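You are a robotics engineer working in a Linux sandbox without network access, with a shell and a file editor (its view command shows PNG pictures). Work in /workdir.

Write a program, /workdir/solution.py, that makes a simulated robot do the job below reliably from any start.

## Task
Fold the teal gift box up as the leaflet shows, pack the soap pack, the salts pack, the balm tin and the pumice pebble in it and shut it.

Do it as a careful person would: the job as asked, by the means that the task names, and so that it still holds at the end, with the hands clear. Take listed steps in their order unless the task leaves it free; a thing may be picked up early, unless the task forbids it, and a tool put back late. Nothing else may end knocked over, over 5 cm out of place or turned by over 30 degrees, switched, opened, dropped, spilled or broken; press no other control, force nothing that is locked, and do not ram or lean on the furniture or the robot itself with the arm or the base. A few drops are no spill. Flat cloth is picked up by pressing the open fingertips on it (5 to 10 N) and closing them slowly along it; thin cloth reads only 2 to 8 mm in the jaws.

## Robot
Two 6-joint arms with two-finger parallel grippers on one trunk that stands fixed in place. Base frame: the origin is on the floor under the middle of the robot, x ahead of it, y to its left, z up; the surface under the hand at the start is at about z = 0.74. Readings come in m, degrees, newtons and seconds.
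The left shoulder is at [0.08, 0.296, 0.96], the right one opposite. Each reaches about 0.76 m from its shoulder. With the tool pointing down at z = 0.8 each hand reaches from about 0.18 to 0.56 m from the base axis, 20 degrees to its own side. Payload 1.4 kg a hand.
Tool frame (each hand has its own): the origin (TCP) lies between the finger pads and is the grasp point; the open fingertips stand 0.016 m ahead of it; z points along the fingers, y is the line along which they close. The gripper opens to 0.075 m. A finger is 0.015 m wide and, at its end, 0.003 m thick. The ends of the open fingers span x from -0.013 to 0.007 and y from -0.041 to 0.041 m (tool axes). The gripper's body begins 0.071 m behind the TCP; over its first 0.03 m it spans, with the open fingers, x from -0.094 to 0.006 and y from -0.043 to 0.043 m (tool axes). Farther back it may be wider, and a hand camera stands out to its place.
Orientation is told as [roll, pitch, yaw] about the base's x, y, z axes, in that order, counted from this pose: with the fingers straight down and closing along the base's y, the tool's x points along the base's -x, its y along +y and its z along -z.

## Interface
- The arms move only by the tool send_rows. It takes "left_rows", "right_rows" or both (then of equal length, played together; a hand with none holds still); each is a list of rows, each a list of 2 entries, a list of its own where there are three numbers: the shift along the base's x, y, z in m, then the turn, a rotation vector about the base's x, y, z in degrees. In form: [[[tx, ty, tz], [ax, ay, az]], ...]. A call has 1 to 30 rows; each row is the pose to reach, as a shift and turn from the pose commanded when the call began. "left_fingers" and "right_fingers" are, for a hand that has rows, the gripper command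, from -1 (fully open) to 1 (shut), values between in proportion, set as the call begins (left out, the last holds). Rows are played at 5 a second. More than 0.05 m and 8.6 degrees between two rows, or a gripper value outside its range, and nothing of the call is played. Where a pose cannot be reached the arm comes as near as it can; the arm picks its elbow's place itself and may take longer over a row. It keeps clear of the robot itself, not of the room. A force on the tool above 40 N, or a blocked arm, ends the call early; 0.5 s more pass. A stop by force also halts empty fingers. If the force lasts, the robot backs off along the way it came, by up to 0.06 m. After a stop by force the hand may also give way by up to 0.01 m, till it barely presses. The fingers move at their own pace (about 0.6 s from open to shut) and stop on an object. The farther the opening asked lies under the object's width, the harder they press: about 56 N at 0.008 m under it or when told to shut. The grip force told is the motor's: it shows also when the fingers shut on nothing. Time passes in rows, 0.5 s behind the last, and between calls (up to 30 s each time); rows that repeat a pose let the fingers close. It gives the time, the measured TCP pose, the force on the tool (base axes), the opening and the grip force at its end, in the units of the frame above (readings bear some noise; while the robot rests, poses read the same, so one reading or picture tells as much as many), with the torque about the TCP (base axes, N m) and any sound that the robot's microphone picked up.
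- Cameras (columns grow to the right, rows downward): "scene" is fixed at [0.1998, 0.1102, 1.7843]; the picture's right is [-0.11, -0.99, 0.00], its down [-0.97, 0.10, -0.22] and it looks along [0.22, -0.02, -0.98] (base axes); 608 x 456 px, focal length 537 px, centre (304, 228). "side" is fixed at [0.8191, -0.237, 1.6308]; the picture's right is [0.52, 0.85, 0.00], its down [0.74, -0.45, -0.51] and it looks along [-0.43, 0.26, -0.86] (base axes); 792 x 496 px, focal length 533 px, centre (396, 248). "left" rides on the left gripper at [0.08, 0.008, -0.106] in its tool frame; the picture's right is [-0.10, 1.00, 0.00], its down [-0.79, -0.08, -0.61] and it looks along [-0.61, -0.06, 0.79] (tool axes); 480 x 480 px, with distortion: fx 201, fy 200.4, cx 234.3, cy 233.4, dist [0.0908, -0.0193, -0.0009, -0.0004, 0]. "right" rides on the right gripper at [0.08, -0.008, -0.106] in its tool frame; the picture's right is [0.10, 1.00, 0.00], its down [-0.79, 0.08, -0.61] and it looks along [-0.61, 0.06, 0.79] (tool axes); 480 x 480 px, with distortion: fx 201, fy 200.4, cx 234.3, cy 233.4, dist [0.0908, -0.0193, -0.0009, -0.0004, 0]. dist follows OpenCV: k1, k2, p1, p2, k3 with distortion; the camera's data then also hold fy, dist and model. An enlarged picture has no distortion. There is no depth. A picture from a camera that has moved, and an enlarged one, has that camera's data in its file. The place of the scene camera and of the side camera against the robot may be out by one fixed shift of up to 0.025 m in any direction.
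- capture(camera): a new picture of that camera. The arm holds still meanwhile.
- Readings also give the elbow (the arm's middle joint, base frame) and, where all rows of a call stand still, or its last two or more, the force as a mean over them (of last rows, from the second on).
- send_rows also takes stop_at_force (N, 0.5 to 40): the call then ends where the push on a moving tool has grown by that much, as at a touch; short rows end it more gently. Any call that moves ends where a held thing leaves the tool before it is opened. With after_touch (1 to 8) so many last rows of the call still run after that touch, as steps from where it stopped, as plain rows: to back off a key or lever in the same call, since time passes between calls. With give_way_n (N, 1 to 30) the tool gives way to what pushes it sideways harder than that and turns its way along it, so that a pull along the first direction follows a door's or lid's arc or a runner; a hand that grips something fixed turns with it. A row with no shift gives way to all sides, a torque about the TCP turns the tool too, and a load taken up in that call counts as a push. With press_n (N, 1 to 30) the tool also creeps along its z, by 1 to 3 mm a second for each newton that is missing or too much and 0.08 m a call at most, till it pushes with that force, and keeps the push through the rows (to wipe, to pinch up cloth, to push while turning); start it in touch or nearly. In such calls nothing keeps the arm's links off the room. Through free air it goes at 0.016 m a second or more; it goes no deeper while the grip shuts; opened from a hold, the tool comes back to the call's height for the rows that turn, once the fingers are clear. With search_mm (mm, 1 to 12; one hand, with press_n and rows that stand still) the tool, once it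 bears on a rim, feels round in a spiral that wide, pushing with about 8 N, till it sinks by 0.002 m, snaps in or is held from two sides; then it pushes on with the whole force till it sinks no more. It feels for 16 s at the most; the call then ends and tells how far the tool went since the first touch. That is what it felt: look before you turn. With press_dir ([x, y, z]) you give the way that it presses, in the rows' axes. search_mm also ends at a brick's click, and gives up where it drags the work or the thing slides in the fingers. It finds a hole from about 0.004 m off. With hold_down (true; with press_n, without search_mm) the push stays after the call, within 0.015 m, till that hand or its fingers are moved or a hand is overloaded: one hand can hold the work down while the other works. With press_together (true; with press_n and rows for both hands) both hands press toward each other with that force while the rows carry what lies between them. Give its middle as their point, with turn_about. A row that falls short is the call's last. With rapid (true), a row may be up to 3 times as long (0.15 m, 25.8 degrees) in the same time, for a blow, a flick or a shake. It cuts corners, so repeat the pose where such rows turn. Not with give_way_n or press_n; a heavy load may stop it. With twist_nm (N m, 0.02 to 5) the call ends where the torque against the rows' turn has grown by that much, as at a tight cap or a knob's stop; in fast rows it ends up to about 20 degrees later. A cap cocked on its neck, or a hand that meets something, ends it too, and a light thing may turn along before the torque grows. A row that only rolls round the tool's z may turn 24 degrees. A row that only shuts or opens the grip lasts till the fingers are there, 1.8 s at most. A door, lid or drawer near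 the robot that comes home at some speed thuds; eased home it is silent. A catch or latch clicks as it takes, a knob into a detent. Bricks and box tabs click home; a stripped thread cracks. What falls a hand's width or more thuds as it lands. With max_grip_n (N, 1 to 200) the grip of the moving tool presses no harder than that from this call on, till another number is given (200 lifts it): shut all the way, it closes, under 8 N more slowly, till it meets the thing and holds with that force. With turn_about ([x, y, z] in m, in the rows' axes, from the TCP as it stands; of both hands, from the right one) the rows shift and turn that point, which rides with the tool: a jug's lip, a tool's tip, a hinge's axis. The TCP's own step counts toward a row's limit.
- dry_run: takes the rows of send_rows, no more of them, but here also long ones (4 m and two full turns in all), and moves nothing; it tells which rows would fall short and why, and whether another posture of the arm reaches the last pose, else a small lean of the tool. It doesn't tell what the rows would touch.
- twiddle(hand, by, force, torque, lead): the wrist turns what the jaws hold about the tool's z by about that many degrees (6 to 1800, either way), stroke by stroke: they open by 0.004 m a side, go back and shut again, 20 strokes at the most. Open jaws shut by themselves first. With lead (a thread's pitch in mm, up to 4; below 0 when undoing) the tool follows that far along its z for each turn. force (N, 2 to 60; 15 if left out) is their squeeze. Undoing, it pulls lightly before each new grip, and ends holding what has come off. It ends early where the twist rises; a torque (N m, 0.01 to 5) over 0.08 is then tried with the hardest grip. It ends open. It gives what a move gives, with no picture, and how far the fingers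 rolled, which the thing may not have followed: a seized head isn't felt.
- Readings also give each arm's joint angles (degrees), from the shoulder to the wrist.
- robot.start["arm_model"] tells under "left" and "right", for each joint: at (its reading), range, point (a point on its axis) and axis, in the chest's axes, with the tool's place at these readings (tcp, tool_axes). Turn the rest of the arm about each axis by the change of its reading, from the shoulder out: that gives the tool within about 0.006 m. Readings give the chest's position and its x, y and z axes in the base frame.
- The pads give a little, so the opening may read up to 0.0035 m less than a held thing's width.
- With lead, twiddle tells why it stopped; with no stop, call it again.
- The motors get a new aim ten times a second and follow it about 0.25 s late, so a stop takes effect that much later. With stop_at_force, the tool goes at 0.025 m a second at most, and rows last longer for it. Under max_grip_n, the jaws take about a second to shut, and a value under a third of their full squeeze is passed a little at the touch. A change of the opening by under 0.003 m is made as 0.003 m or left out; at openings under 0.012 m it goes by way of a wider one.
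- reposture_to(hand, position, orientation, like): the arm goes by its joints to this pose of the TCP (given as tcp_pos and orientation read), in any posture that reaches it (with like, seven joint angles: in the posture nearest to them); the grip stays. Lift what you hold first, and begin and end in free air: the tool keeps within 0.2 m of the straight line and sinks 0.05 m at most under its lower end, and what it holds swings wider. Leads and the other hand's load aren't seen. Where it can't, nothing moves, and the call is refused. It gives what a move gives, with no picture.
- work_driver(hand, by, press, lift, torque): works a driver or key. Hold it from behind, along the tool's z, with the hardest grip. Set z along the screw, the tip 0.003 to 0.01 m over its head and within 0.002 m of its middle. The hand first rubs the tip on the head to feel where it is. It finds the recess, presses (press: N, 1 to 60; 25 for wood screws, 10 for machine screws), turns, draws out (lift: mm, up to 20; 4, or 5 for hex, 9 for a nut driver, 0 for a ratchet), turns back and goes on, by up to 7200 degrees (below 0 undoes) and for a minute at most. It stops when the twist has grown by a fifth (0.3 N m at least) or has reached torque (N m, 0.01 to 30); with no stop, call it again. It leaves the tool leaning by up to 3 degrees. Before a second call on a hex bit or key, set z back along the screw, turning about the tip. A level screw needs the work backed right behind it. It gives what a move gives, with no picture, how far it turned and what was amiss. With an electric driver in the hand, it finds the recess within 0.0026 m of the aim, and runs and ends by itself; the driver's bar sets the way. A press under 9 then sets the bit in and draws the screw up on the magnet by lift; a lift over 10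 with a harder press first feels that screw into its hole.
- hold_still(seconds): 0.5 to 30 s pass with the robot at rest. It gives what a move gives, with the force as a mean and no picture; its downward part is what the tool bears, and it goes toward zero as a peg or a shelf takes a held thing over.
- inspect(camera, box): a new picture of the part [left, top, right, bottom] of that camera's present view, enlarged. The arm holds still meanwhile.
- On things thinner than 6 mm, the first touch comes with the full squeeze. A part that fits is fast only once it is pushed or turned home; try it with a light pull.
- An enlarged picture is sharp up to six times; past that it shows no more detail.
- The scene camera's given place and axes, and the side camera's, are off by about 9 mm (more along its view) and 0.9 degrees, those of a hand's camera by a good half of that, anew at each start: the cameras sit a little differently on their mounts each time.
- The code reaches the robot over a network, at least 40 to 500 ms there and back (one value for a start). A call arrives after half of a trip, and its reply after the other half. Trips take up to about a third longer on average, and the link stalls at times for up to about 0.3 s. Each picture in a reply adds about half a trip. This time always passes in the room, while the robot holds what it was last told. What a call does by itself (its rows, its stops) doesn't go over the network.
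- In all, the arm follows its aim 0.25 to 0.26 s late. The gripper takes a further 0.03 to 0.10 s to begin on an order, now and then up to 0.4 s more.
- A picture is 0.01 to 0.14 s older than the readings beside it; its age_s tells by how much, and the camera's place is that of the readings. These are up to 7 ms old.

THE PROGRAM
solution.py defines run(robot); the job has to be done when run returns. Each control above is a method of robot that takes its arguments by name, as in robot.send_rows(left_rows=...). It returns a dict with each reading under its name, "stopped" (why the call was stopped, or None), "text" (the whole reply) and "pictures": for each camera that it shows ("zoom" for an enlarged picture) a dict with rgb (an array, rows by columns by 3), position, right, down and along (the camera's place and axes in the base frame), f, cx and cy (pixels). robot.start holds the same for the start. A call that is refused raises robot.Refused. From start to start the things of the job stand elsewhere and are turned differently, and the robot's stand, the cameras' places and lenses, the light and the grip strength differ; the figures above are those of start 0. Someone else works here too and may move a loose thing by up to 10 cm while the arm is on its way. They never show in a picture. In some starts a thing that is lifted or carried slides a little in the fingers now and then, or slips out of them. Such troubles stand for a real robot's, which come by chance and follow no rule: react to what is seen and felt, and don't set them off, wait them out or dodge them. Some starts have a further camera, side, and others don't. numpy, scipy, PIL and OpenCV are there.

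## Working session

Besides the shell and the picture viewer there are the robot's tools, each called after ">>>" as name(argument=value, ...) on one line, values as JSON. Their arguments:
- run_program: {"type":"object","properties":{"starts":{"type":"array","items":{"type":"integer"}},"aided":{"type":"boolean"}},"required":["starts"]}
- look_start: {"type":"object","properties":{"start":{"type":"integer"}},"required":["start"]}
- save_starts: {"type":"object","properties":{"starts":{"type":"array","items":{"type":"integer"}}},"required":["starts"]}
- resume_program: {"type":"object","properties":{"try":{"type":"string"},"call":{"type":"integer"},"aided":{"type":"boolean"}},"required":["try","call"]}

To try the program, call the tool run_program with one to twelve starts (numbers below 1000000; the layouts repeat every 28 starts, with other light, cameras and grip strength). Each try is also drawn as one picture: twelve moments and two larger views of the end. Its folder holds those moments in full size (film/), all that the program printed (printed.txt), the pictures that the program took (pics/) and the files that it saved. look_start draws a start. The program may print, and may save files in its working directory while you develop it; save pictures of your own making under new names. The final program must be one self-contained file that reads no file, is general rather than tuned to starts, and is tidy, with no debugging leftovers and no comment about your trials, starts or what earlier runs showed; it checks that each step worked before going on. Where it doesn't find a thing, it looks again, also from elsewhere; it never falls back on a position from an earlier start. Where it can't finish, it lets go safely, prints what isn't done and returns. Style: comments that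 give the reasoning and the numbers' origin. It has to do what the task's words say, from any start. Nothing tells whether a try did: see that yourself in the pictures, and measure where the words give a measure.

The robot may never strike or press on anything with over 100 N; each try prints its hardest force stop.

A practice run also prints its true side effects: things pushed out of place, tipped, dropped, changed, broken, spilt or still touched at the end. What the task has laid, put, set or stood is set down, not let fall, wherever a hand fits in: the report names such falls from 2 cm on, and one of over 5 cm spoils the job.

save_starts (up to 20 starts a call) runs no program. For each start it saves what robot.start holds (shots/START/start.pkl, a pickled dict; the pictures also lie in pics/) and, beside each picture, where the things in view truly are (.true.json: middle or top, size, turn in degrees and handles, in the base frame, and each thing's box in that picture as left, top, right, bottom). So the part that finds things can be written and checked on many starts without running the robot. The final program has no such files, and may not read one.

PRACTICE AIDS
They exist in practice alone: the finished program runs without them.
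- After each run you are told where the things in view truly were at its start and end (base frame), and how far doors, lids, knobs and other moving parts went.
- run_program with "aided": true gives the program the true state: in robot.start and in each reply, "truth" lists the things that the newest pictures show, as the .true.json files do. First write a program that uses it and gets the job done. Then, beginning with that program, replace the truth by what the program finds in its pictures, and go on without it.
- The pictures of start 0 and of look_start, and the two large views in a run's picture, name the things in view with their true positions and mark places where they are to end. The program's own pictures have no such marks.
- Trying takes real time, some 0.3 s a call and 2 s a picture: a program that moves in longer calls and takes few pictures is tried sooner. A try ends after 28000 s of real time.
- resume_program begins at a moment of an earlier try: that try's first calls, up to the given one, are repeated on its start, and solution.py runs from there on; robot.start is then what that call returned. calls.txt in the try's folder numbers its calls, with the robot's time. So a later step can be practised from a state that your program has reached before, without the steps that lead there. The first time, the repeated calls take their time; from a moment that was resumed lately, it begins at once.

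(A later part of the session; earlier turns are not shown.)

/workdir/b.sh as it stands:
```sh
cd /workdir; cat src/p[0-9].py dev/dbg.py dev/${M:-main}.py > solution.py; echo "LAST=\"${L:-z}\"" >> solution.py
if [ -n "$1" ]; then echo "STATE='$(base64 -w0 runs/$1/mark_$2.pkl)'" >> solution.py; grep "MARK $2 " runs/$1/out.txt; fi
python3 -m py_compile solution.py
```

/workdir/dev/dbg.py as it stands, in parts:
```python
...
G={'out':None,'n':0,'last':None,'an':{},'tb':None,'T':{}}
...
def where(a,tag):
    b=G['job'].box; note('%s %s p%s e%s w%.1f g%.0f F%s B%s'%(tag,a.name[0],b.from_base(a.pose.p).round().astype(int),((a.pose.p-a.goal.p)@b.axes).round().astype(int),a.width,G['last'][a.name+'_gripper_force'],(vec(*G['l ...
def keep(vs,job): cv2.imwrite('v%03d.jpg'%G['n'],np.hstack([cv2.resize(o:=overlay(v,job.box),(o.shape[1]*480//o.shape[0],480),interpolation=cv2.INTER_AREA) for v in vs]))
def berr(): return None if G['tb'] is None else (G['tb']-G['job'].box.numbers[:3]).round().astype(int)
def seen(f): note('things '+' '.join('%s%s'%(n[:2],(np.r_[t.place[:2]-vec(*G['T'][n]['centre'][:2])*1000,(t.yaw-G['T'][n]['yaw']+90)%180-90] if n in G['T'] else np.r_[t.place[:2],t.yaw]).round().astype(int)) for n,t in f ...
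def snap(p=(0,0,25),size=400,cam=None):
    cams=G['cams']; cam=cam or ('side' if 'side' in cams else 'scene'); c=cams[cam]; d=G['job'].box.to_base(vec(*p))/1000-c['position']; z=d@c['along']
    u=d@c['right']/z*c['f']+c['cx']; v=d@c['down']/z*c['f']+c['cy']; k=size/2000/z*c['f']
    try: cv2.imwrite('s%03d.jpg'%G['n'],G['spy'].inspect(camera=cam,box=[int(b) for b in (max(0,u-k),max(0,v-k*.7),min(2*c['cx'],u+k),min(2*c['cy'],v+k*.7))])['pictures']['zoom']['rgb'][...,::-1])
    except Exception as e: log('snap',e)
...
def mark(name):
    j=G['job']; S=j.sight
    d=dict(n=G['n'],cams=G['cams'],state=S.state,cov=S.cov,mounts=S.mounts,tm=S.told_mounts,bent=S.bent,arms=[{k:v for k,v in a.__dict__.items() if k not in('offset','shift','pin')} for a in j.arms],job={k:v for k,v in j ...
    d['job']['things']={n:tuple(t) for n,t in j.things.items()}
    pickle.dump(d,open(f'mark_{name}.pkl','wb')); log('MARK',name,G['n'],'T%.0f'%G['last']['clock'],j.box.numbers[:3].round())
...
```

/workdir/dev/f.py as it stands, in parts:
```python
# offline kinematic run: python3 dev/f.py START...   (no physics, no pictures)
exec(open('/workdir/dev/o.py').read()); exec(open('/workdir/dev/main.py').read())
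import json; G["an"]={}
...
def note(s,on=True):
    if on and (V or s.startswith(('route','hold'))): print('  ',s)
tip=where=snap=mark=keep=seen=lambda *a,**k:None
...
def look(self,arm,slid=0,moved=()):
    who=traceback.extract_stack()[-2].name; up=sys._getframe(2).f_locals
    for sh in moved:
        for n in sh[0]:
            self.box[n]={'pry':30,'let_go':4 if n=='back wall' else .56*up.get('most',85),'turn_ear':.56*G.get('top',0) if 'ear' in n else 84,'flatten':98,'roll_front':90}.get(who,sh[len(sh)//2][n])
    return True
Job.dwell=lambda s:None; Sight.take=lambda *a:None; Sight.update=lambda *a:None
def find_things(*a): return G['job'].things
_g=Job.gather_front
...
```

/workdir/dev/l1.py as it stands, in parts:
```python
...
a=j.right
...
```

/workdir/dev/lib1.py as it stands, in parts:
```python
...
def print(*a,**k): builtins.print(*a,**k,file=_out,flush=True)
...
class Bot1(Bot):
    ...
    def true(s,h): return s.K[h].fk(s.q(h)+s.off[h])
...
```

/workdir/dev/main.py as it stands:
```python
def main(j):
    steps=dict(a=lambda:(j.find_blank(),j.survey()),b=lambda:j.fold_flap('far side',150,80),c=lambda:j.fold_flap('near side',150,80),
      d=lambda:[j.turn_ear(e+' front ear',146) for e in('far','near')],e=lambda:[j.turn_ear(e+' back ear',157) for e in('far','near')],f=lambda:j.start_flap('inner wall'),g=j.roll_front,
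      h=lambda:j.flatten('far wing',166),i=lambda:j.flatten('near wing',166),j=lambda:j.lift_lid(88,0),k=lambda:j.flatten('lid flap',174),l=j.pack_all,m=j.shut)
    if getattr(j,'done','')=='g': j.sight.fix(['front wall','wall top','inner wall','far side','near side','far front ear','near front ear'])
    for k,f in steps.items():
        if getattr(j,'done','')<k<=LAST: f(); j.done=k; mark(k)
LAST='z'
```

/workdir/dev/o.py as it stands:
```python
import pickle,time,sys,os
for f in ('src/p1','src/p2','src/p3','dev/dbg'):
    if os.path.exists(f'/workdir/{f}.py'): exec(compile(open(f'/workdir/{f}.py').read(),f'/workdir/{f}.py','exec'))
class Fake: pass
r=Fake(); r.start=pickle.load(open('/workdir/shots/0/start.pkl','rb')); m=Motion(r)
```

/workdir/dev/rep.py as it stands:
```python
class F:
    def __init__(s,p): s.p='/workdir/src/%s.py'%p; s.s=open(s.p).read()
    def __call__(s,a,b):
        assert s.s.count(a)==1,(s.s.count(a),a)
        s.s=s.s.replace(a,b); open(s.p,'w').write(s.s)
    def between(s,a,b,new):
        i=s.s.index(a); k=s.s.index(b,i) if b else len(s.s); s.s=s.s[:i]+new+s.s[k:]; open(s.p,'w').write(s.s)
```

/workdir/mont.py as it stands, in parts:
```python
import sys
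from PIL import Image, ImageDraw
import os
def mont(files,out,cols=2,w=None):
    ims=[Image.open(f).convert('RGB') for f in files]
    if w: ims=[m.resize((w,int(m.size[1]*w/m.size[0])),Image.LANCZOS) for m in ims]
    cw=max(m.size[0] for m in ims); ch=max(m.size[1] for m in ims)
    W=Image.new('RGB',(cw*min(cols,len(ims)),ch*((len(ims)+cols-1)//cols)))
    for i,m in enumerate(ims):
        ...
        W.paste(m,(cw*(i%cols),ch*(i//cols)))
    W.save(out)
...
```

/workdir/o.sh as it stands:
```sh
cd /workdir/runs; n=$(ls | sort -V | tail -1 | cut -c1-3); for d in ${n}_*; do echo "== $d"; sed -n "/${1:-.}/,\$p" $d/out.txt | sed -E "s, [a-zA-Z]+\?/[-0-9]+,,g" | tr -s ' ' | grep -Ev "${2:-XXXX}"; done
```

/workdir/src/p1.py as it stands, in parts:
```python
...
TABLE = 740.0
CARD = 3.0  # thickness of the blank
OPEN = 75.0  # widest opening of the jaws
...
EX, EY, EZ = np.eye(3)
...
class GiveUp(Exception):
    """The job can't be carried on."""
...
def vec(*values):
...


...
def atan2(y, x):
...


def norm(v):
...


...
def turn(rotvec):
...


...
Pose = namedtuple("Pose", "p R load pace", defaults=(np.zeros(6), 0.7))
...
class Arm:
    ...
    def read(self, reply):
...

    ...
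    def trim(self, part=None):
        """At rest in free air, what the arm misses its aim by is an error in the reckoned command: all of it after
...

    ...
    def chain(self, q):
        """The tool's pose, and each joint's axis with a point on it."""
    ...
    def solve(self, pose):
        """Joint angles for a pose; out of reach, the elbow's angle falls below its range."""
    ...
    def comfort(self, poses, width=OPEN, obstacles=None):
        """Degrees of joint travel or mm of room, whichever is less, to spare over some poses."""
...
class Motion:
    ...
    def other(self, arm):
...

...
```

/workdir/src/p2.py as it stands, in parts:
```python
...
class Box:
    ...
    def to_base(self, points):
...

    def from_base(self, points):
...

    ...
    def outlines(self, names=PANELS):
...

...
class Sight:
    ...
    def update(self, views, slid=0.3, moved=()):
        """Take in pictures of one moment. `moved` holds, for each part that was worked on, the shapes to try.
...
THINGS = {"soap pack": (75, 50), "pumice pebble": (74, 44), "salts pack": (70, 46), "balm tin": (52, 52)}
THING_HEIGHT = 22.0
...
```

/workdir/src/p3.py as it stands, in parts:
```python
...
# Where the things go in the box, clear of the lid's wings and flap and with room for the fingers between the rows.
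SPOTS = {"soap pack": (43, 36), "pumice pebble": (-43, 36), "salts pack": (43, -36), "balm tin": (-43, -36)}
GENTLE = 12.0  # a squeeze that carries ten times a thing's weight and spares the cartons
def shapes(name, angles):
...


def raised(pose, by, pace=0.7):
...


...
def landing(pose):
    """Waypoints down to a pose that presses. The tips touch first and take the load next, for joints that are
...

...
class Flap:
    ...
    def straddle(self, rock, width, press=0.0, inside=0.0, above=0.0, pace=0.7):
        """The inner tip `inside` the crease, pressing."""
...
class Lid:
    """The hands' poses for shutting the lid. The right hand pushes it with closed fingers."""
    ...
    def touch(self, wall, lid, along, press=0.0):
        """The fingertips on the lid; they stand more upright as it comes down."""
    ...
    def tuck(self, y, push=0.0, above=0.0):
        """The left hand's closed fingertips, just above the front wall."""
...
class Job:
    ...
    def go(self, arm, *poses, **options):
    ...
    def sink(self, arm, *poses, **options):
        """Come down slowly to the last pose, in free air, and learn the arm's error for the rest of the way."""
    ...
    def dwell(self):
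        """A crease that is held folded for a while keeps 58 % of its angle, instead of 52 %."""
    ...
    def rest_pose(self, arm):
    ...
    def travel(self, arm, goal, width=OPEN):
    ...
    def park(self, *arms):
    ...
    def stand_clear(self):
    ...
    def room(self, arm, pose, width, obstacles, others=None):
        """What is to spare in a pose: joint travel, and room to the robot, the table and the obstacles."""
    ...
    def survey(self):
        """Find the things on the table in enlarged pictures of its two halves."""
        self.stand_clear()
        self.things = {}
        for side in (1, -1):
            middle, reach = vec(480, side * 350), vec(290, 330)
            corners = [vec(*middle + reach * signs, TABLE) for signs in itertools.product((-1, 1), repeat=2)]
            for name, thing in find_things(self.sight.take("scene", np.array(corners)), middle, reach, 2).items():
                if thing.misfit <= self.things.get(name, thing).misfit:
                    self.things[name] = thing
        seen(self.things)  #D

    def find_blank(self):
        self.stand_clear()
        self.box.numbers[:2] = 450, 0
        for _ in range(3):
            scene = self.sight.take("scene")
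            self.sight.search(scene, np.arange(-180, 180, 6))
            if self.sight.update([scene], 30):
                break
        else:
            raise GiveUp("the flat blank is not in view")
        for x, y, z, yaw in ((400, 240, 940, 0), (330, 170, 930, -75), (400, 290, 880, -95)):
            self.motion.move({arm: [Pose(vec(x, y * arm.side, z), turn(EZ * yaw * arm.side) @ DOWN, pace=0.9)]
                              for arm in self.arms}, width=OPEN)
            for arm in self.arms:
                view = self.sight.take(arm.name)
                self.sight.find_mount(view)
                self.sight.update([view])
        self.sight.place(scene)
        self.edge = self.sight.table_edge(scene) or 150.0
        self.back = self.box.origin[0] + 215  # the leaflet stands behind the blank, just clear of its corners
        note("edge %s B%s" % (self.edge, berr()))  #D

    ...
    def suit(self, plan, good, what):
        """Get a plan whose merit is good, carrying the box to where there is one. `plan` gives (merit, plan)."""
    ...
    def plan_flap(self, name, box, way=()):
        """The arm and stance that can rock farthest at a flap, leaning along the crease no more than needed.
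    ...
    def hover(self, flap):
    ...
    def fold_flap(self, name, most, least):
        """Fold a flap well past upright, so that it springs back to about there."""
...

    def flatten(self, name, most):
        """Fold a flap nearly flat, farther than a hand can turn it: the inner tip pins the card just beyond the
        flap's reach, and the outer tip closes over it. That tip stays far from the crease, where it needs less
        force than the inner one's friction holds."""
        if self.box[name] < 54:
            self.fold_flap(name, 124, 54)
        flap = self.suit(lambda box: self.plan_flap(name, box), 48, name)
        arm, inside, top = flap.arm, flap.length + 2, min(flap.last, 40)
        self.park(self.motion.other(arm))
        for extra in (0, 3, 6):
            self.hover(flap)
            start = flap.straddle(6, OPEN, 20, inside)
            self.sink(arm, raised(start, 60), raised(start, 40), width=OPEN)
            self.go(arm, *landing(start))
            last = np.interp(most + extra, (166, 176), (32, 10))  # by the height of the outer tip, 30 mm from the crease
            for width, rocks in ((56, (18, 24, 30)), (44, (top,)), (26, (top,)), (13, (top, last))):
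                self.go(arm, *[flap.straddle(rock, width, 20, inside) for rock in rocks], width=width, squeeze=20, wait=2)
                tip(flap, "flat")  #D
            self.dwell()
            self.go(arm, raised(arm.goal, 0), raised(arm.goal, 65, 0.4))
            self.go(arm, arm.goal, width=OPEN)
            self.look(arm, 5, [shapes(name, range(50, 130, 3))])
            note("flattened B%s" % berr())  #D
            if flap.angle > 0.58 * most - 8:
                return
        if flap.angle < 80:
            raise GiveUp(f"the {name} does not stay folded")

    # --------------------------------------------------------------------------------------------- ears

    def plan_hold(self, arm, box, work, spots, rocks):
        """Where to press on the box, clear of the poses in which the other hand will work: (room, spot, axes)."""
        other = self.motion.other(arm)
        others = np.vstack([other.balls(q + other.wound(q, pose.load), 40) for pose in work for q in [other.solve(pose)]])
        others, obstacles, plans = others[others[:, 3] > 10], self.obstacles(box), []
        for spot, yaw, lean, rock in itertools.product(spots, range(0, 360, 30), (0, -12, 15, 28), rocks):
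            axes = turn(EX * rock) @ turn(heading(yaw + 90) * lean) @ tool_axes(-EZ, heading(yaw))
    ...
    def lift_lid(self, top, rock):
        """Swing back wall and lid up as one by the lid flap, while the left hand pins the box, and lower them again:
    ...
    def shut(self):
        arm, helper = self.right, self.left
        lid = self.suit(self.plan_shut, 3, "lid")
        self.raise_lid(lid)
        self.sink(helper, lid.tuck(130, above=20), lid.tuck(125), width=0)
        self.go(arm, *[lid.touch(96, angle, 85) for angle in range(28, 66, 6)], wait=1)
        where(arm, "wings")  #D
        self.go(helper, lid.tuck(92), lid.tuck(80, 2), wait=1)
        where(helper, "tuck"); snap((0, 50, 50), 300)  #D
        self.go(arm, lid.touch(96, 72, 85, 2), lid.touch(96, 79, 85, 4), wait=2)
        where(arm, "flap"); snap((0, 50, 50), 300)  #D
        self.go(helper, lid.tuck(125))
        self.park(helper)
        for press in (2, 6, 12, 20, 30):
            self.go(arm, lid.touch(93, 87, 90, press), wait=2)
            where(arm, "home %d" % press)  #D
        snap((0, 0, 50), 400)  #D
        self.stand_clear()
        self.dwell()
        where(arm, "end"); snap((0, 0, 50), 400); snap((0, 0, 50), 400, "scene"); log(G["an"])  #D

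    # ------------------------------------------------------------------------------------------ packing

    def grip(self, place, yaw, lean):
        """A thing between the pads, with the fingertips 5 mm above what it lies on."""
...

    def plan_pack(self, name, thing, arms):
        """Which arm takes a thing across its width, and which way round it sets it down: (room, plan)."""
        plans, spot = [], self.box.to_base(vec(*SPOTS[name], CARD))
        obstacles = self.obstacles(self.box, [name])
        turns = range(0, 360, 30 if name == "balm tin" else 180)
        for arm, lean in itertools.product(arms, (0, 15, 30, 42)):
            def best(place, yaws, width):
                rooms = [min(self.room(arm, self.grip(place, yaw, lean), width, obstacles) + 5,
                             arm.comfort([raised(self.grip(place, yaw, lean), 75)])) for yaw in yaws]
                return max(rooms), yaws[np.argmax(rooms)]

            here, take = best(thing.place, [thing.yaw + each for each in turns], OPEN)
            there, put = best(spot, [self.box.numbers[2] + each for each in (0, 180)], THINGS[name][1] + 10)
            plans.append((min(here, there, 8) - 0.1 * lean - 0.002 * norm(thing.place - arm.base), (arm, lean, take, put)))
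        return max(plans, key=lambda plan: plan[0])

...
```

View /workdir/pics/m.png

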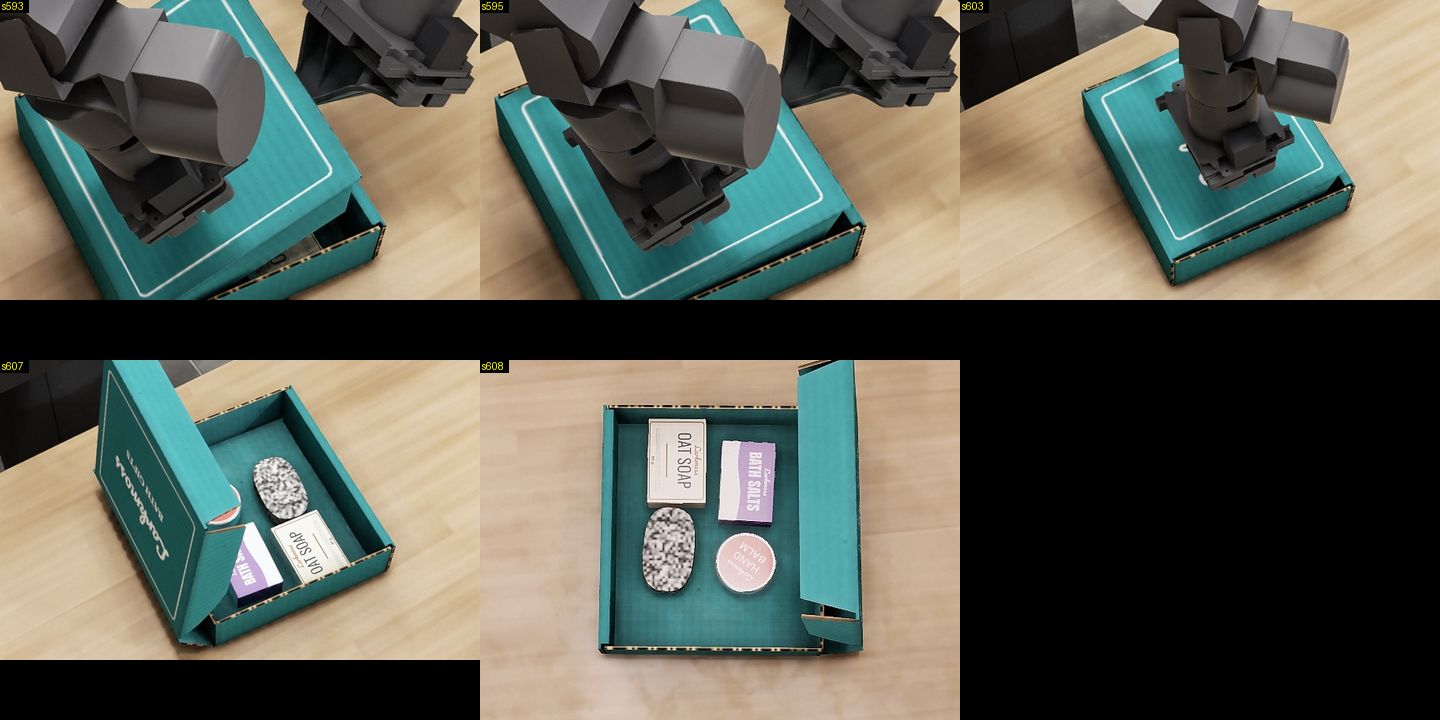

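```bash
cd /workdir; cat > /tmp/e.py <<'E'
exec(open('/workdir/dev/rep.py').read())
rep=F('p3')
rep('''SPOTS = {"soap pack": (43, 36), "pumice pebble": (-43, 36), "salts pack": (43, -36), "balm tin": (-43, -36)}''',
'''SPOTS = {"soap pack": (43, 33), "pumice pebble": (-43, 33), "salts pack": (41, -36), "balm tin": (-43, -36)}''')
rep.between('    def flatten(self','    # --------------------------------------------------------------------------------------------- ears','''    def flatten(self, name, least):
        """Fold a flap nearly flat, farther than a hand can turn it: the inner tip pins the card just beyond the
        flap's reach, and the outer tip closes over it. That tip stays far from the crease, where it needs less
        force than the inner one's friction holds."""
        for narrow in (15, 12, 12, 12):  # which folds it to about 158 and 165 degrees
            if self.box[name] < 54:
                self.fold_flap(name, 124, 54)
            flap = self.suit(lambda box: self.plan_flap(name, box), 48, name)
            arm, inside, top = flap.arm, flap.length + 2, min(flap.last, 40)
            self.park(self.motion.other(arm))
            self.hover(flap)
            start = flap.straddle(6, OPEN, 20, inside)
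            self.sink(arm, raised(start, 60), raised(start, 40), width=OPEN)
            self.go(arm, *landing(start))
            for width, rocks in ((56, (18, 24, 30)), (44, (top,)), (26, (top,)), (narrow, (top, 3 * narrow - 10))):
                self.go(arm, *[flap.straddle(rock, width, 20, inside) for rock in rocks], width=width, squeeze=20, wait=2)
            tip(flap, "flat")  #D
            self.dwell()
            self.go(arm, raised(arm.goal, 0), raised(arm.goal, 65, 0.4))
            self.go(arm, arm.goal, width=OPEN)
            self.look(arm, 5, [shapes(name, range(30, 130, 3))])
            note("flattened B%s" % berr())  #D
            if flap.angle > least:
                return
        if flap.angle < least - 8:
            raise GiveUp(f"the {name} does not stay folded")

''')
rep.between('    def plan_pack(self',None,'''    def opening(self, name, thing):
        """In the box, the jaws have less room."""
        return THINGS[name][1] + 15 if self.margin(name, thing) > -30 else OPEN

    def margin(self, name, thing):
        """By how much a thing keeps within its own quarter of the floor, and clear of the lid's wings and flap."""
        length, width = THINGS[name]
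        yaw = 0 if length == width else thing.yaw - self.box.numbers[2]
        half = np.abs(turn(EZ * yaw)[:2, :2]) @ (length, width) / 2
        middle = self.box.from_base(thing.place)[:2] * np.sign(SPOTS[name])
        return min(*(middle - half + 1), *((89, 72) - middle - half))

    def plan_pack(self, name, thing, arms):
        """Which arm takes a thing across its width, and which way round it sets it down: (room, plan)."""
        plans, spot = [], self.box.to_base(vec(*SPOTS[name], CARD))
        obstacles, card = self.obstacles(self.box, [name]), self.obstacles(self.box, THINGS)
        turns = range(0, 360, 30 if name == "balm tin" else 180)
        for arm, lean in itertools.product(arms, (0, 15, 30, 42)):
            def best(place, yaws, width, balls):
                rooms = [min(self.room(arm, self.grip(place, yaw, lean), width, balls) + 5,
                             arm.comfort([raised(self.grip(place, yaw, lean), 75)])) for yaw in yaws]
                return max(rooms), yaws[np.argmax(rooms)]

            here, take = best(thing.place, [thing.yaw + each for each in turns], self.opening(name, thing), obstacles)
            there, put = best(spot, [self.box.numbers[2] + each for each in (0, 180)], THINGS[name][1] + 10, card)
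            merit = min(here, 8) + min(there, 3) - 0.1 * lean - 0.002 * norm(thing.place - arm.base)
            plans.append((merit, (arm, lean, take, put)))
        return max(plans, key=lambda plan: plan[0])

    def pick(self, name, thing):
        """Take a thing, after finding it again from above: it may have been moved. Gives the plan, or None."""
        arm, lean, yaw, put = self.plan_pack(name, thing, self.arms)[1]
        self.travel(arm, raised(self.grip(thing.place, yaw, lean), 85))
        view = self.sight.take(arm.name)
        arm.trim()
        self.sight.update([view])
        near = [each for each in find_things(view, thing.place[:2], (110, 110), 1.5, thing.place[2] > TABLE).values()
                if norm(each.place - thing.place) < 22]
        keep([view], self); seen({name: near[0]} if near else {})  #D
        if not near:  # the scene camera's word will do, if it still sees the thing there
            self.travel(arm, self.rest_pose(arm))
            self.take_stock()
            near = [each for each in self.things.values() if norm(each.place - thing.place) < 6]
            if not near:
                return None
            self.travel(arm, raised(self.grip(thing.place, yaw, lean), 70))
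        if name != "balm tin":
            yaw += (near[0].yaw - thing.yaw + 90) % 180 - 90
        pose = self.grip(near[0].place, yaw, lean)
        self.sink(arm, raised(pose, 55), raised(pose, 30), width=self.opening(name, thing))
        self.go(arm, raised(pose, 24, 0.1), raised(pose, 0, 0.2), wait=1)
        if arm.pose.p[2] < pose.p[2] + 10:  # else a finger stands on something
            self.go(arm, pose, width=0, squeeze=GENTLE, wait=6)
        where(arm, "took")  #D
        return arm, lean, put

    def pack(self, name):
        """Move a thing to its spot in the box, as low as what lies between allows. False if it didn't get there."""
        def held():
            return arm.width > THING_HEIGHT - 6 and arm.squeeze > GENTLE / 3

        def spot(aside=0.0):
            return self.grip(self.box.to_base(vec(*SPOTS[name], CARD) * vec(1 + aside, 1, 1)), yaw, lean)

        plan = self.pick(name, self.things[name])
        if plan is None:
            return False
        arm, lean, yaw = plan
        obstacles, start, poses = self.obstacles(self.box, [name]), arm.goal, []
        for part in np.linspace(0, 1, 16):  # the wrist turns the way round that its joints can go
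            axes = arm.chain(arm.solve(start) * (1 - part) + arm.solve(spot()) * part)[0].R
            place = start.p + (spot().p - start.p) * part
            near = obstacles[norm(obstacles[:, :2] - place[:2]) < 85]
            top = max((near[:, 2] + near[:, 3]).max(initial=0), TABLE)
            poses.append(Pose(vec(*place[:2], top + 18), self.grip(place, atan2(axes[1, 0], axes[0, 0]), lean).R))
        done = False
        if held() and self.go(arm, *poses, wait=1) and held() and self.look(None, 2):
            where(arm, "brought")  #D
            for aside in (0, 0.2, 0.4):  # a thing that has slid in the jaws may come down on its neighbour
                self.sink(arm, raised(spot(aside), 52, 0.3), raised(spot(aside), 30))
                self.go(arm, raised(spot(aside), 24, 0.1), raised(spot(aside), -2, 0.12), wait=1)
                done = held() and arm.pose.p[2] < spot().p[2] + 14
                where(arm, "put")  #D
                if done or not held():
                    break
        if held() and not done:  # back to where it lay
            self.travel(arm, raised(start, 40), None)
            self.go(arm, raised(start, -2, 0.15), wait=1)
        self.go(arm, raised(arm.pose, 0), width=min(max(arm.width, THINGS[name][1]) + 10, OPEN), wait=2)
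        self.go(arm, raised(arm.goal, 30, 0.3), raised(arm.goal, 60))
        return done

    def take_stock(self):
        """Find the things on the table, and those on the card: in the box, or fallen onto the lid."""
        self.survey()
        self.look(None, 2)
        view = self.sight.take("scene", self.box.outlines())
        strays, self.things = self.things, find_things(view, self.box.to_base(EY * -110)[:2], (190, 260), 1.5, True)
        for name, thing in sorted(strays.items(), key=lambda item: item[0] in self.things):
            # One that has fallen on its back may look like another.
            names = [each for each in (name, *THINGS) if each not in self.things]
            self.things.update(dict.fromkeys(names[:1], thing))
        seen(self.things); note(" ".join("%s:%.0f" % (n[:2], self.margin(n, t)) for n, t in self.things.items()))  #D

    def pack_all(self):
        """Set each thing down in the box, and again if it then lies in the way of another or of the lid."""
        tries, packed = dict.fromkeys(THINGS, 0), set()
        for _ in range(16):
            self.take_stock()
            packed -= {name for name, thing in self.things.items() if self.margin(name, thing) < -min(2 * tries[name], 8)}
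            if len(packed) == len(THINGS):
                return

            def urgency(name):
                thing = self.things[name]
                return self.plan_pack(name, thing, self.arms)[0] + 30 * (thing.place[2] > TABLE) - 8 * tries[name]

            name = max(set(self.things) - packed, key=urgency, default=None)
            if name:
                note("pack %s %.0f" % (name, urgency(name)))  #D
                tries[name] += 1
                if self.pack(name):
                    packed.add(name)
                    G.setdefault("packed", set()).add(name)  #D
        raise GiveUp("not packed: " + ", ".join(sorted(set(THINGS) - packed)))
''')
rep('''        seen(self.things)  #D

    def find_blank''','''
    def find_blank''')
rep('''        lid = self.suit(self.plan_shut, 3, "lid")
        self.raise_lid''','''        lid = Lid(self.box)
        self.raise_lid''')
s=open('dev/main.py').read()
s=s.replace("wing',166)","wing',87)").replace("k=lambda:j.flatten('lid flap',174)","k=lambda:(j.flatten('lid flap',80),j.suit(j.plan_shut,6,'lid'))")
open('dev/main.py','w').write(s)
s=open('dev/f.py').read()
s=s.replace("def find_things(*a): return G['job'].things","def find_things(*a): return {} if a[-1] is True else G['job'].things")
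open('dev/f.py','w').write(s)
E
python3 /tmp/e.py; python3 dev/f.py 0 | cut -c1-200;  L=m ./b.sh 070_start0 i
```

```text
{}
0 ok 202 [392.  50.  -6.] T689  inner wall(406, 85, -6) lid(392, 50, -6)
MARK i 454 T1067 [462.  81. -23.]
```

>>> resume_program(try="070_start0", call=454, aided=true)

```text
start 0: the program ran to its end; ended at 1441 s after 171 calls; force stops 0; side effects: none; picture: runs/073_start0/film.png
truly, at the start (base frame, m): teal gift box middle [0.386, 0.062, 0.741], turned -159.0 degrees; soap pack middle [0.326, 0.433, 0.751], turned -120.0 degrees; teal gift box inside top [0.387, 0.061, 0.743], turned -159.0 degrees; salts pack middle [0.531, -0.302, 0.751], turned -141.0 degrees; balm tin middle [0.316, -0.292, 0.75], turned 1.0 degrees; pumice pebble middle [0.446, 0.416, 0.751], turned 67.0 degrees; teal gift box inner wall middle [0.325, 0.221, 0.741], turned to 0.0 degrees (shut 90.0, open 0.0); teal gift box right back ear middle [0.311, -0.091, 0.741], turned to 0.0 degrees (shut 90.0, open 0.0); teal gift box wall top middle [0.335, 0.196, 0.741], turned to -0.0 degrees (shut 90.0, open 0.0); teal gift box front wall middle [0.344, 0.17, 0.741], turned to -0.0 degrees (shut 90.0, open 0.0); teal gift box right lid wing middle [0.361, -0.194, 0.741], turned to 0.0 degrees (shut 90.0, open 0.0); teal gift box back wall middle [0.428, -0.046, 0.741], turned to -0.0 degrees (shut 90.0, open 0.0); teal gift box right side middle [0.269, 0.017, 0.741], turned to 0.0 degrees (shut 90.0, open 0.0); teal gift box left front ear middle [0.461, 0.217, 0.741], turned to -0.0 degrees (shut 90.0, open 0.0); teal gift box right front ear middle [0.227, 0.126, 0.741], turned to -0.0 degrees (shut 90.0, open 0.0); teal gift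 box lid middle [0.468, -0.149, 0.741], turned to 0.0 degrees (shut 90.0, open 0.0)
truly, at the end (base frame, m): teal gift box middle [0.396, 0.05, 0.741], turned 174.0 degrees; soap pack middle [0.443, 0.08, 0.754], turned 173.0 degrees; teal gift box inside top [0.396, 0.048, 0.743], turned 174.0 degrees; salts pack middle [0.437, 0.006, 0.754], turned 176.0 degrees; balm tin middle [0.35, 0.017, 0.753], turned 91.0 degrees; pumice pebble middle [0.357, 0.087, 0.754], turned -6.0 degrees; teal gift box right front ear middle [0.332, 0.145, 0.766], turned to 89.6 degrees (shut 90.0, open 0.0); teal gift box wall top middle [0.405, 0.138, 0.79], turned to 87.5 degrees (shut 90.0, open 0.0); teal gift box front wall middle [0.405, 0.141, 0.766], turned to 89.4 degrees (shut 90.0, open 0.0); teal gift box inner wall middle [0.404, 0.134, 0.766], turned to 91.6 degrees (shut 90.0, open 0.0)
truly, parts that move: teal gift box inner wall turns from 90 (shut) to 0 (open) degrees: 0 at the start, 0 to 91.6 on the way, 91.6 at the end; teal gift box right back ear turns from 90 (shut) to 0 (open) degrees: 0 at the start, 0 to 93.8 on the way, 93.8 at the end; teal gift box wall top turns from 90 (shut) to 0 (open) degrees: -0 at the start, -0 to 89.5 on the way, 87.5 at the end; teal gift box front wall turns from 90 (shut) to 0 (open) degrees: -0 at the start, -0 to 89.7 on the way, 89.4 at the end; teal gift box right lid wing turns from 90 (shut) to 0 (open) degrees: 0 at the start, 0 to 98.3 on the way, 98.1 at the end; teal gift box back wall turns from 90 (shut) to 0 (open) degrees: -0 at the start, -0 to 90.7 on the way, 90.7 at the end; teal gift box right side turns from 90 (shut) to 0 (open) degrees: 0 at the start, 0 to 89.6 on the way, 89.6 at the end; teal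 gift box left front ear turns from 90 (shut) to 0 (open) degrees: -0 at the start, -0 to 89.6 on the way, 89.6 at the end
```

```bash
cd /workdir; ./o.sh "flattened" "brought|took" | cut -c1-250; d=$(ls -d runs/* | sort -V | tail -1); python3 mont.py 3 480 $(ls $d/s[0-9]*.jpg | tail -3)
```

```text
== 073_start0
505 flattened B[ 5 -2 0] fw89/90 wt90/90 iw90/90 lf95/95
505 flap lid flap right c[ 0. -312.6] f[-1. 0.] lean 0 0..40 
511 up w14 g0 t-0 I(-1 8) bw8/7 lf92/95 fs89/90 fbe93/93 nbe92/95
512 grasp w2 g56 t1 I(3 19) lf87/95
514 carried [396.6 44.4 -7. ] to [392 50 -6] B[ 4 -2 0] iw90/90 lf87/87
516 carried [391.1 49.6 -6.2] to [392 50 -6] B[ 4 -3 0] fbe93/91 nfe90/90
520 free B[ 5 -2 0] lf88/65 fbe93/92 nbe92/91
MARK k 520 T1207 [390. 50. -6.]
525 things pu[-7 0 0] so[-5 2 0] sa[-7 5 0] ba[-5 1 -5] fw89/90 wt90/90 iw90/90 lf88/87
525 pu:-339 so:-348 sa:-305 ba:-301 
525 pack balm tin 10 
527 things ba[-5 2 -3] bw9/7 fs89/90 fbe93/92 ns89/90 nbe92/90
535 put r p[-47 -36 9] e[0 0 3] w50.6 g14 F[0 0 5] B[ 5 -3 -1]
542 things ba[-6 2 73] pu[-7 0 0] so[-5 2 0] sa[-7 5 -1] lf88/87 fW97/98 nW98/99
542 ba:8 pu:-339 so:-348 sa:-306 
542 pack soap pack 10 
544 things so[-8 4 1] fs89/90 ns89/90
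551 put l p[39 37 8] e[0 4 2] w49.9 g15 F[-1 -1 3] B[ 5 -2 0] 
558 things ba[-6 2 86] so[-7 2 1] pu[-7 0 -1] sa[-7 5 0] lf88/87 nW98/99
558 ba:8 so:5 pu:-339 sa:-306 
558 pack pumice pebble 10 
560 things pu[-7 2 0] fs89/90 ns89/90
567 put l p[-46 36 8] e[1 3 2] w43.7 g10 F[-1 -1 6] B[ 5 -2 0] 
574 things ba[ -6 2 -75] so[-7 2 0] pu[-6 2 0] sa[-7 5 0] lf88/87 fW97/97
574 ba:8 so:5 pu:7 sa:-305 
574 pack salts pack 10 
576 things sa[-4 0 -2] bw9/7 fs89/90 fbe93/92 nbe92/91
583 put r p[ 41 -41 8] e[ 4 -5 2] w45.4 g14 F[0 1 4] B[ 5 -4 0] 
590 things sa[-7 2 -1] ba[ -5 2 -72] so[-7 2 0] pu[-6 2 0] lf88/86 fW97/98 nW98/99
590 sa:8 ba:8 so:5 pu:7 
MARK l 590 T1351 [390. 51. -6.]
595 pinched l p[-1 89 29] e[-1 1 -1] w9.4 g23 F[3 0 4] B[ 5 -2 0] wt89/90 iw91/90 bw9/7 fs89/90 fbe93/93 ns89/90 nfe90/90 nbe92/91
601 under r p[ 1 -300 13] e[1 0 1] w0.0 g43 F[ 5 -4 -4] B[ 5 -2 0] lf88/88 fW97/97 nW98/99
602 up r p[ 0 -85 197] e[ 0 -2 -3] w0.0 g43 F[-5 -3 -1] B[ 5 -2 0] l9/-0
603 broken r p[ 1 -55 131] e[ 1 -1 5] w0.0 g43 F[1 1 6] B[ 5 -2 0] bw91/7 l26/-0
608 wings r p[ 0 -10 84] e[ 0 -2 3] w0.0 g43 F[-7 -7 1] B[6 0 0] wt88/90 iw92/90 l68/-0 fbe93/93
609 tuck l p[-2 77 62] e[-2 -3 0] w0.0 g42 F[ 5 2 -1] B[6 0 0] l67/-0 lf98/88
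611 flap r p[ 1 -7 61] e[ 1 -5 1] w0.0 g43 F[-5 -7 6] B[6 0 0] bw88/7 l86/-0 lf109/88 ffe90/90
615 home 2 r p[ 0 -6 50] e[ 0 -7 -1] w0.0 g43 F[-6 -7 4] B[6 0 0] bw90/7 l92/-0 lf95/88 fs90/90 fbe94/93 nbe94/91
616 home 6 r p[ 0 -7 50] e[ 0 -8 -2] w0.0 g43 F[-6 -6 7] B[6 0 0] ns90/90
617 home 12 r p[ 0 -8 48] e[ 0 -9 -4] w0.0 g43 F[-3 -5 12] B[6 0 0] 
618 home 20 r p[ 0 -8 47] e[ 0 -9 -5] w0.0 g43 F[-4 -5 20] B[6 0 0] fw89/90 fbe95/93
619 home 30 r p[ -2 -10 42] e[ -2 -11 -10] w0.0 g43 F[ 1 -1 28] B[6 0 0] ns90/90
623 end r p[ -65 -543 202] e[ 3 -4 2] w0.0 g43 F[ 5 -3 2] B[6 0 0] nfe90/90
{'near front ear': 89.6, 'wall top': 87.5, 'front wall': 89.4, 'inner wall': 91.6}
MARK m 625 T1422 [390. 50. -6.]
```

View /workdir/pics/m.png

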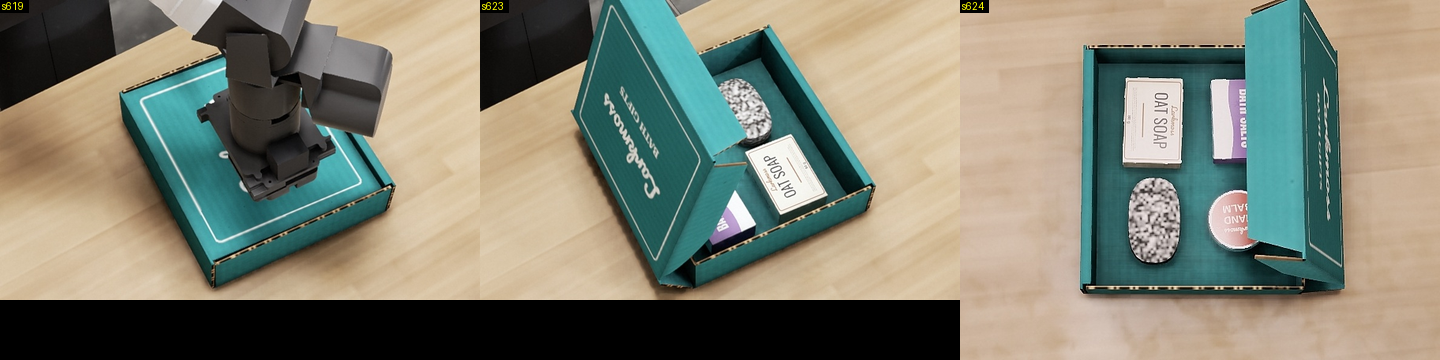

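```bash
cd /workdir; python3 -c "
import json
for t in json.load(open('shots/0/pics/000_scene.true.json'))['things']:
    if 'flap' in t['name'] or t['name'] in('teal gift box','teal gift box lid') or 'leaf' in t['name']: print(t)
"; ls pics | head -50; ls runs/001_start0 runs/002_start0 | head -40
```

```text
{'name': 'teal gift box', 'centre': [0.386, 0.062, 0.741], 'size': [0.203, 0.183, 0.003], 'yaw': -159.0, 'tilt': 0, 'foot_top_z': [0.74, 0.743], 'box': [251, 181, 382, 315]}
{'name': 'teal gift box lid', 'centre': [0.468, -0.149, 0.741], 'moves': 'turns', 'axis': [-0.93, -0.36, 0.0], 'pivot': [0.436, -0.068, 0.741], 'now': 0.0, 'shut_open': [90.0, 0.0], 'box': [356, 136, 433, 254]}
lay.png
m.png
t.pngls: cannot access 'runs/001_start0': No such file or directory
ls: cannot access 'runs/002_start0': No such file or directory
```

```bash
cd /workdir && ls runs | head -12 | tr '\n' ' '; for d in $(ls runs | head -4); do echo; echo $d; ls runs/$d/pics | grep png | tr '\n' ' '; done
```

```text
003_start0 004_start0 005_start0 006_start0 007_start0 008_start0 009_start0 010_start0 011_start0 012_start0 013_start0 014_start0 
003_start0
000_left.png 000_right.png 000_scene.png 000_side.png 002_zoom.png 003_zoom.png 004_zoom.png 005_zoom.png 006_zoom.png 008_zoom.png 009_zoom.png 010_zoom.png 
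004_start0
000_left.png 000_right.png 000_scene.png 000_side.png 004_zoom.png 006_zoom.png 009_zoom.png 011_zoom.png 016_left.png 019_left.png 021_left.png 024_left.png 026_left.png 029_left.png 031_left.png 034_left.png 036_left.png 039_left.png 042_left.png 044_left.png 047_left.png 049_left.png 054_right.png 056_right.png 059_right.png 062_right.png 065_right.png 067_right.png 070_right.png 072_right.png 074_right.png 077_right.png 080_right.png 082_right.png 084_right.png 087_right.png 
005_start0
000_left.png 000_right.png 000_scene.png 000_side.png 002_zoom.png 003_zoom.png 004_zoom.png 007_zoom.png 009_zoom.png 011_zoom.png 014_zoom.png 
006_start0
000_left.png 000_right.png 000_scene.png 000_side.png 
```

```bash
cd /workdir && python3 mont.py 4 330 runs/003_start0/pics/0*_zoom.png
```

```text
(no output)
```

View /workdir/pics/m.png

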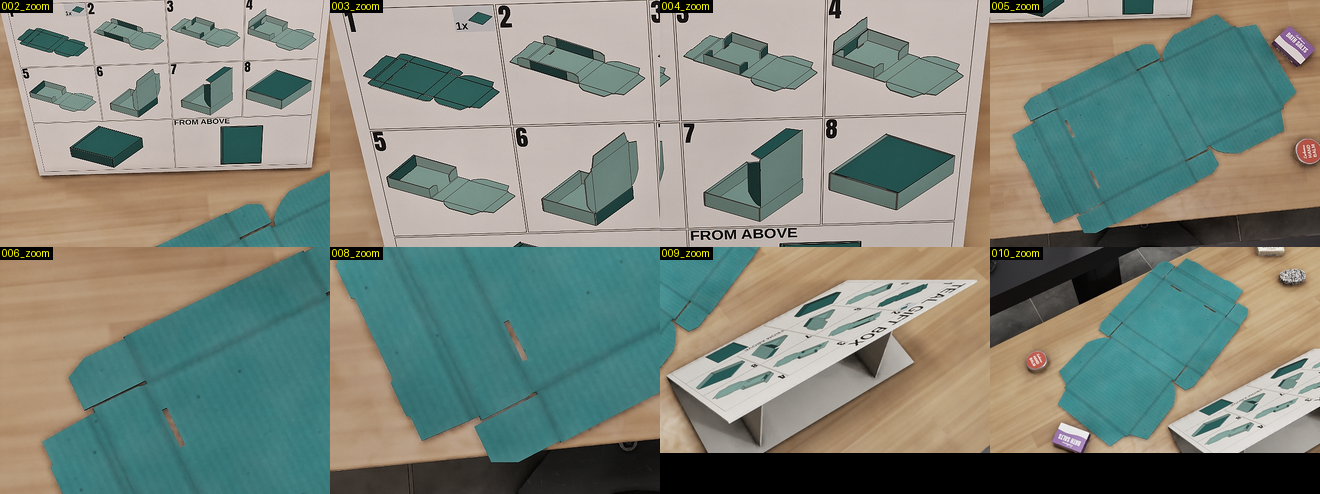

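```bash
cd /workdir && cat > /tmp/e.py <<'E'
exec(open('/workdir/dev/rep.py').read())
rep=F('p3')
rep('for angle in range(28, 66, 6)], wait=1)','for angle in range(29, 72, 6)], wait=1)')
rep('self.go(helper, lid.tuck(92), lid.tuck(80, 2), wait=1)','self.go(helper, lid.tuck(100), lid.tuck(80, 2.5), wait=1)')
rep('for press in (2, 6, 12, 20, 30):','for press in (0, 2, 6, 12, 20):')
rep('''        snap((0, 0, 50), 400)  #D
        self.stand_clear()
''','''        snap((0, 0, 50), 400)  #D
        self.dwell()
        for angle in (90, 86, 82, 78):  #D
            self.go(arm, lid.touch(90, angle, 90), wait=3); where(arm, "back %d" % angle)  #D
        self.stand_clear()
''')
open('dev/m7.py','w').write('''def main(j):
    j.lift_lid(88,0); j.fold_flap('lid flap',124,54); j.suit(j.plan_shut,6,'lid'); j.done='l'; mark('l'); j.shut()
''')
E
python3 /tmp/e.py; M=m7 ./b.sh 070_start0 i
```

```text
MARK i 454 T1067 [462.  81. -23.]
```

>>> resume_program(try="070_start0", call=454, aided=true)

```text
start 0: the program ran to its end; ended at 1277 s after 89 calls; force stops 0; side effects: none; picture: runs/074_start0/film.png
truly, at the start (base frame, m): teal gift box middle [0.386, 0.062, 0.741], turned -159.0 degrees; soap pack middle [0.326, 0.433, 0.751], turned -120.0 degrees; teal gift box inside top [0.387, 0.061, 0.743], turned -159.0 degrees; salts pack middle [0.531, -0.302, 0.751], turned -141.0 degrees; balm tin middle [0.316, -0.292, 0.75], turned 1.0 degrees; pumice pebble middle [0.446, 0.416, 0.751], turned 67.0 degrees; teal gift box inner wall middle [0.325, 0.221, 0.741], turned to 0.0 degrees (shut 90.0, open 0.0); teal gift box right back ear middle [0.311, -0.091, 0.741], turned to 0.0 degrees (shut 90.0, open 0.0); teal gift box wall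 top middle [0.335, 0.196, 0.741], turned to -0.0 degrees (shut 90.0, open 0.0); teal gift box front wall middle [0.344, 0.17, 0.741], turned to -0.0 degrees (shut 90.0, open 0.0); teal gift box right lid wing middle [0.361, -0.194, 0.741], turned to 0.0 degrees (shut 90.0, open 0.0); teal gift box back wall middle [0.428, -0.046, 0.741], turned to -0.0 degrees (shut 90.0, open 0.0); teal gift box right side middle [0.269, 0.017, 0.741], turned to 0.0 degrees (shut 90.0, open 0.0); teal gift box left front ear middle [0.461, 0.217, 0.741], turned to -0.0 degrees (shut 90.0, open 0.0); teal gift box right front ear middle [0.227, 0.126, 0.741], turned to -0.0 degrees (shut 90.0, open 0.0); teal gift box lid middle [0.468, -0.149, 0.741], turned to 0.0 degrees (shut 90.0, open 0.0)
truly, at the end (base frame, m): teal gift box middle [0.443, 0.328, 0.741], turned 172.0 degrees; soap pack middle [0.326, 0.434, 0.751], turned -119.0 degrees; teal gift box inside top [0.443, 0.326, 0.743], turned 172.0 degrees; salts pack middle [0.53, -0.307, 0.751], turned -146.0 degrees; balm tin middle [0.324, -0.269, 0.75], turned 0.0 degrees; pumice pebble middle [0.449, 0.455, 0.751], turned 42.0 degrees; teal gift box right front ear middle [0.384, 0.426, 0.766], turned to 89.6 degrees (shut 90.0, open 0.0); teal gift box right side middle [0.343, 0.342, 0.766], turned to 89.2 degrees (shut 90.0, open 0.0); teal gift box wall top middle [0.456, 0.415, 0.79], turned to 87.5 degrees (shut 90.0, open 0.0); teal gift box front wall middle [0.456, 0.419, 0.766], turned to 89.4 degrees (shut 90.0, open 0.0); teal gift box inner wall middle [0.455, 0.412, 0.766], turned to 91.7 degrees (shut 90.0, open 0.0); teal gift box right back ear middle [0.357, 0.252, 0.766], turned to 91.4 degrees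 (shut 90.0, open 0.0); teal gift box right lid wing middle [0.322, 0.146, 0.831], turned to 98.0 degrees (shut 90.0, open 0.0); teal gift box back wall middle [0.428, 0.216, 0.753], turned to 28.2 degrees (shut 90.0, open 0.0); teal gift box left side middle [0.544, 0.314, 0.766], turned to 89.3 degrees (shut 90.0, open 0.0); teal gift box left back ear middle [0.505, 0.231, 0.766], turned to 92.9 degrees (shut 90.0, open 0.0)
truly, parts that move: teal gift box inner wall turns from 90 (shut) to 0 (open) degrees: 0 at the start, 0 to 91.7 on the way, 91.7 at the end; teal gift box right back ear turns from 90 (shut) to 0 (open) degrees: 0 at the start, 0 to 91.6 on the way, 91.4 at the end; teal gift box wall top turns from 90 (shut) to 0 (open) degrees: -0 at the start, -0 to 89.5 on the way, 87.5 at the end; teal gift box front wall turns from 90 (shut) to 0 (open) degrees: -0 at the start, -0 to 89.7 on the way, 89.4 at the end; teal gift box right lid wing turns from 90 (shut) to 0 (open) degrees: 0 at the start, 0 to 98.3 on the way, 98 at the end; teal gift box back wall turns from 90 (shut) to 0 (open) degrees: -0 at the start, -0 to 90.6 on the way, 28.2 at the end; teal gift box right side turns from 90 (shut) to 0 (open) degrees: 0 at the start, 0 to 89.3 on the way, 89.2 at the end; teal gift box left front ear turns from 90 (shut) to 0 (open) degrees: -0 at the start, -0 to 89.6 on the way, 89.6 at the end
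```

```bash
cd /workdir; ./o.sh "MARK" "brought|took" | cut -c1-350; d=$(ls -d runs/* | sort -V | tail -1); python3 mont.py 3 480 $(ls $d/s[0-9]*.jpg | tail -5)
```

```text
== 074_start0
MARK l 503 T1158 [392. 52. -13.]
509 pinched l p[-3 89 26] e[-3 1 -4] w9.1 g18 F[-5 2 1] B[ 6 -1 0] fw90/90 wt89/90 iw91/90
515 under r p[ 3 -298 20] e[3 2 8] w0.0 g35 F[ 3 -5 -3] B[ 6 -2 0] fW97/97 nW98/99
516 up r p[ 0 -88 195] e[ 0 -4 -4] w0.0 g35 F[-7 -5 -2] B[ 6 -2 0] l9/-0
517 broken r p[ 5 -55 132] e[ 5 -1 6] w0.0 g36 F[0 0 4] B[ 6 -2 0] bw91/6 l24/-0
522 wings r p[ 3 -6 72] e[ 3 -2 1] w0.0 g36 F[-6 -8 1] B[ 58 235 1] wt88/90 bw38/6 l8/-0 fs89/90 fbe93/93 nbe91/91
523 tuck l p[ 0 79 65] e[ 0 -1 3] w0.0 g43 F[ 8 5 -2] B[ 58 234 1] iw92/90 bw34/6 l12/-0
525 flap r p[ 0 -22 43] e[ 0 -20 -17] w0.0 g35 F[ -6 -10 2] B[ 59 256 2] bw29/6 l9/-0
529 home 0 r p[ 7 -4 49] e[ 7 -5 -3] w0.0 g36 F[-5 -8 2] B[ 59 258 3] wt88/90 bw33/6 nfe90/90
530 home 2 r p[ 2 -8 45] e[ 2 -9 -7] w0.0 g36 F[-6 -9 2] B[ 58 259 3] 
531 home 6 r p[ -3 -19 29] e[ -3 -20 -23] w0.0 g36 F[-6 -8 1] B[ 58 259 3] 
532 home 12 r p[ -4 -34 11] e[ -4 -35 -41] w0.0 g36 F[-5 -7 2] B[ 56 264 4] bw31/6 l7/-0
533 home 20 r p[ -6 -40 0] e[ -6 -41 -52] w0.0 g35 F[-3 -6 7] B[ 51 276 5] bw28/6 lf68/65
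536 back 90 r p[ 6 -3 53] e[ 6 -1 1] w0.0 g36 F[ 6 7 -2] B[ 51 276 5] lf65/65
537 back 86 r p[ 7 -3 59] e[ 7 -1 1] w0.0 g36 F[ 6 8 -1] B[ 51 276 5] 
538 back 82 r p[ 5 -3 65] e[ 5 -1 1] w0.0 g36 F[ 6 8 -2] B[ 51 276 5] 
539 back 78 r p[ 6 -5 72] e[ 6 -1 1] w0.0 g35 F[ 5 7 -2] B[ 51 276 5] 
541 end r p[ 2 -549 202] e[ 6 -3 2] w0.0 g36 F[ 5 -2 3] B[ 51 276 5] fw89/90 iw92/90 fs89/90
{'near front ear': 89.6, 'near side': 89.2, 'wall top': 87.5, 'front wall': 89.4, 'inner wall': 91.7, 'near back ear': 91.4, 'near wing': 98.0, 'back wall': 28.2, 'far side': 89.3, 'far back ear': 92.9}
```

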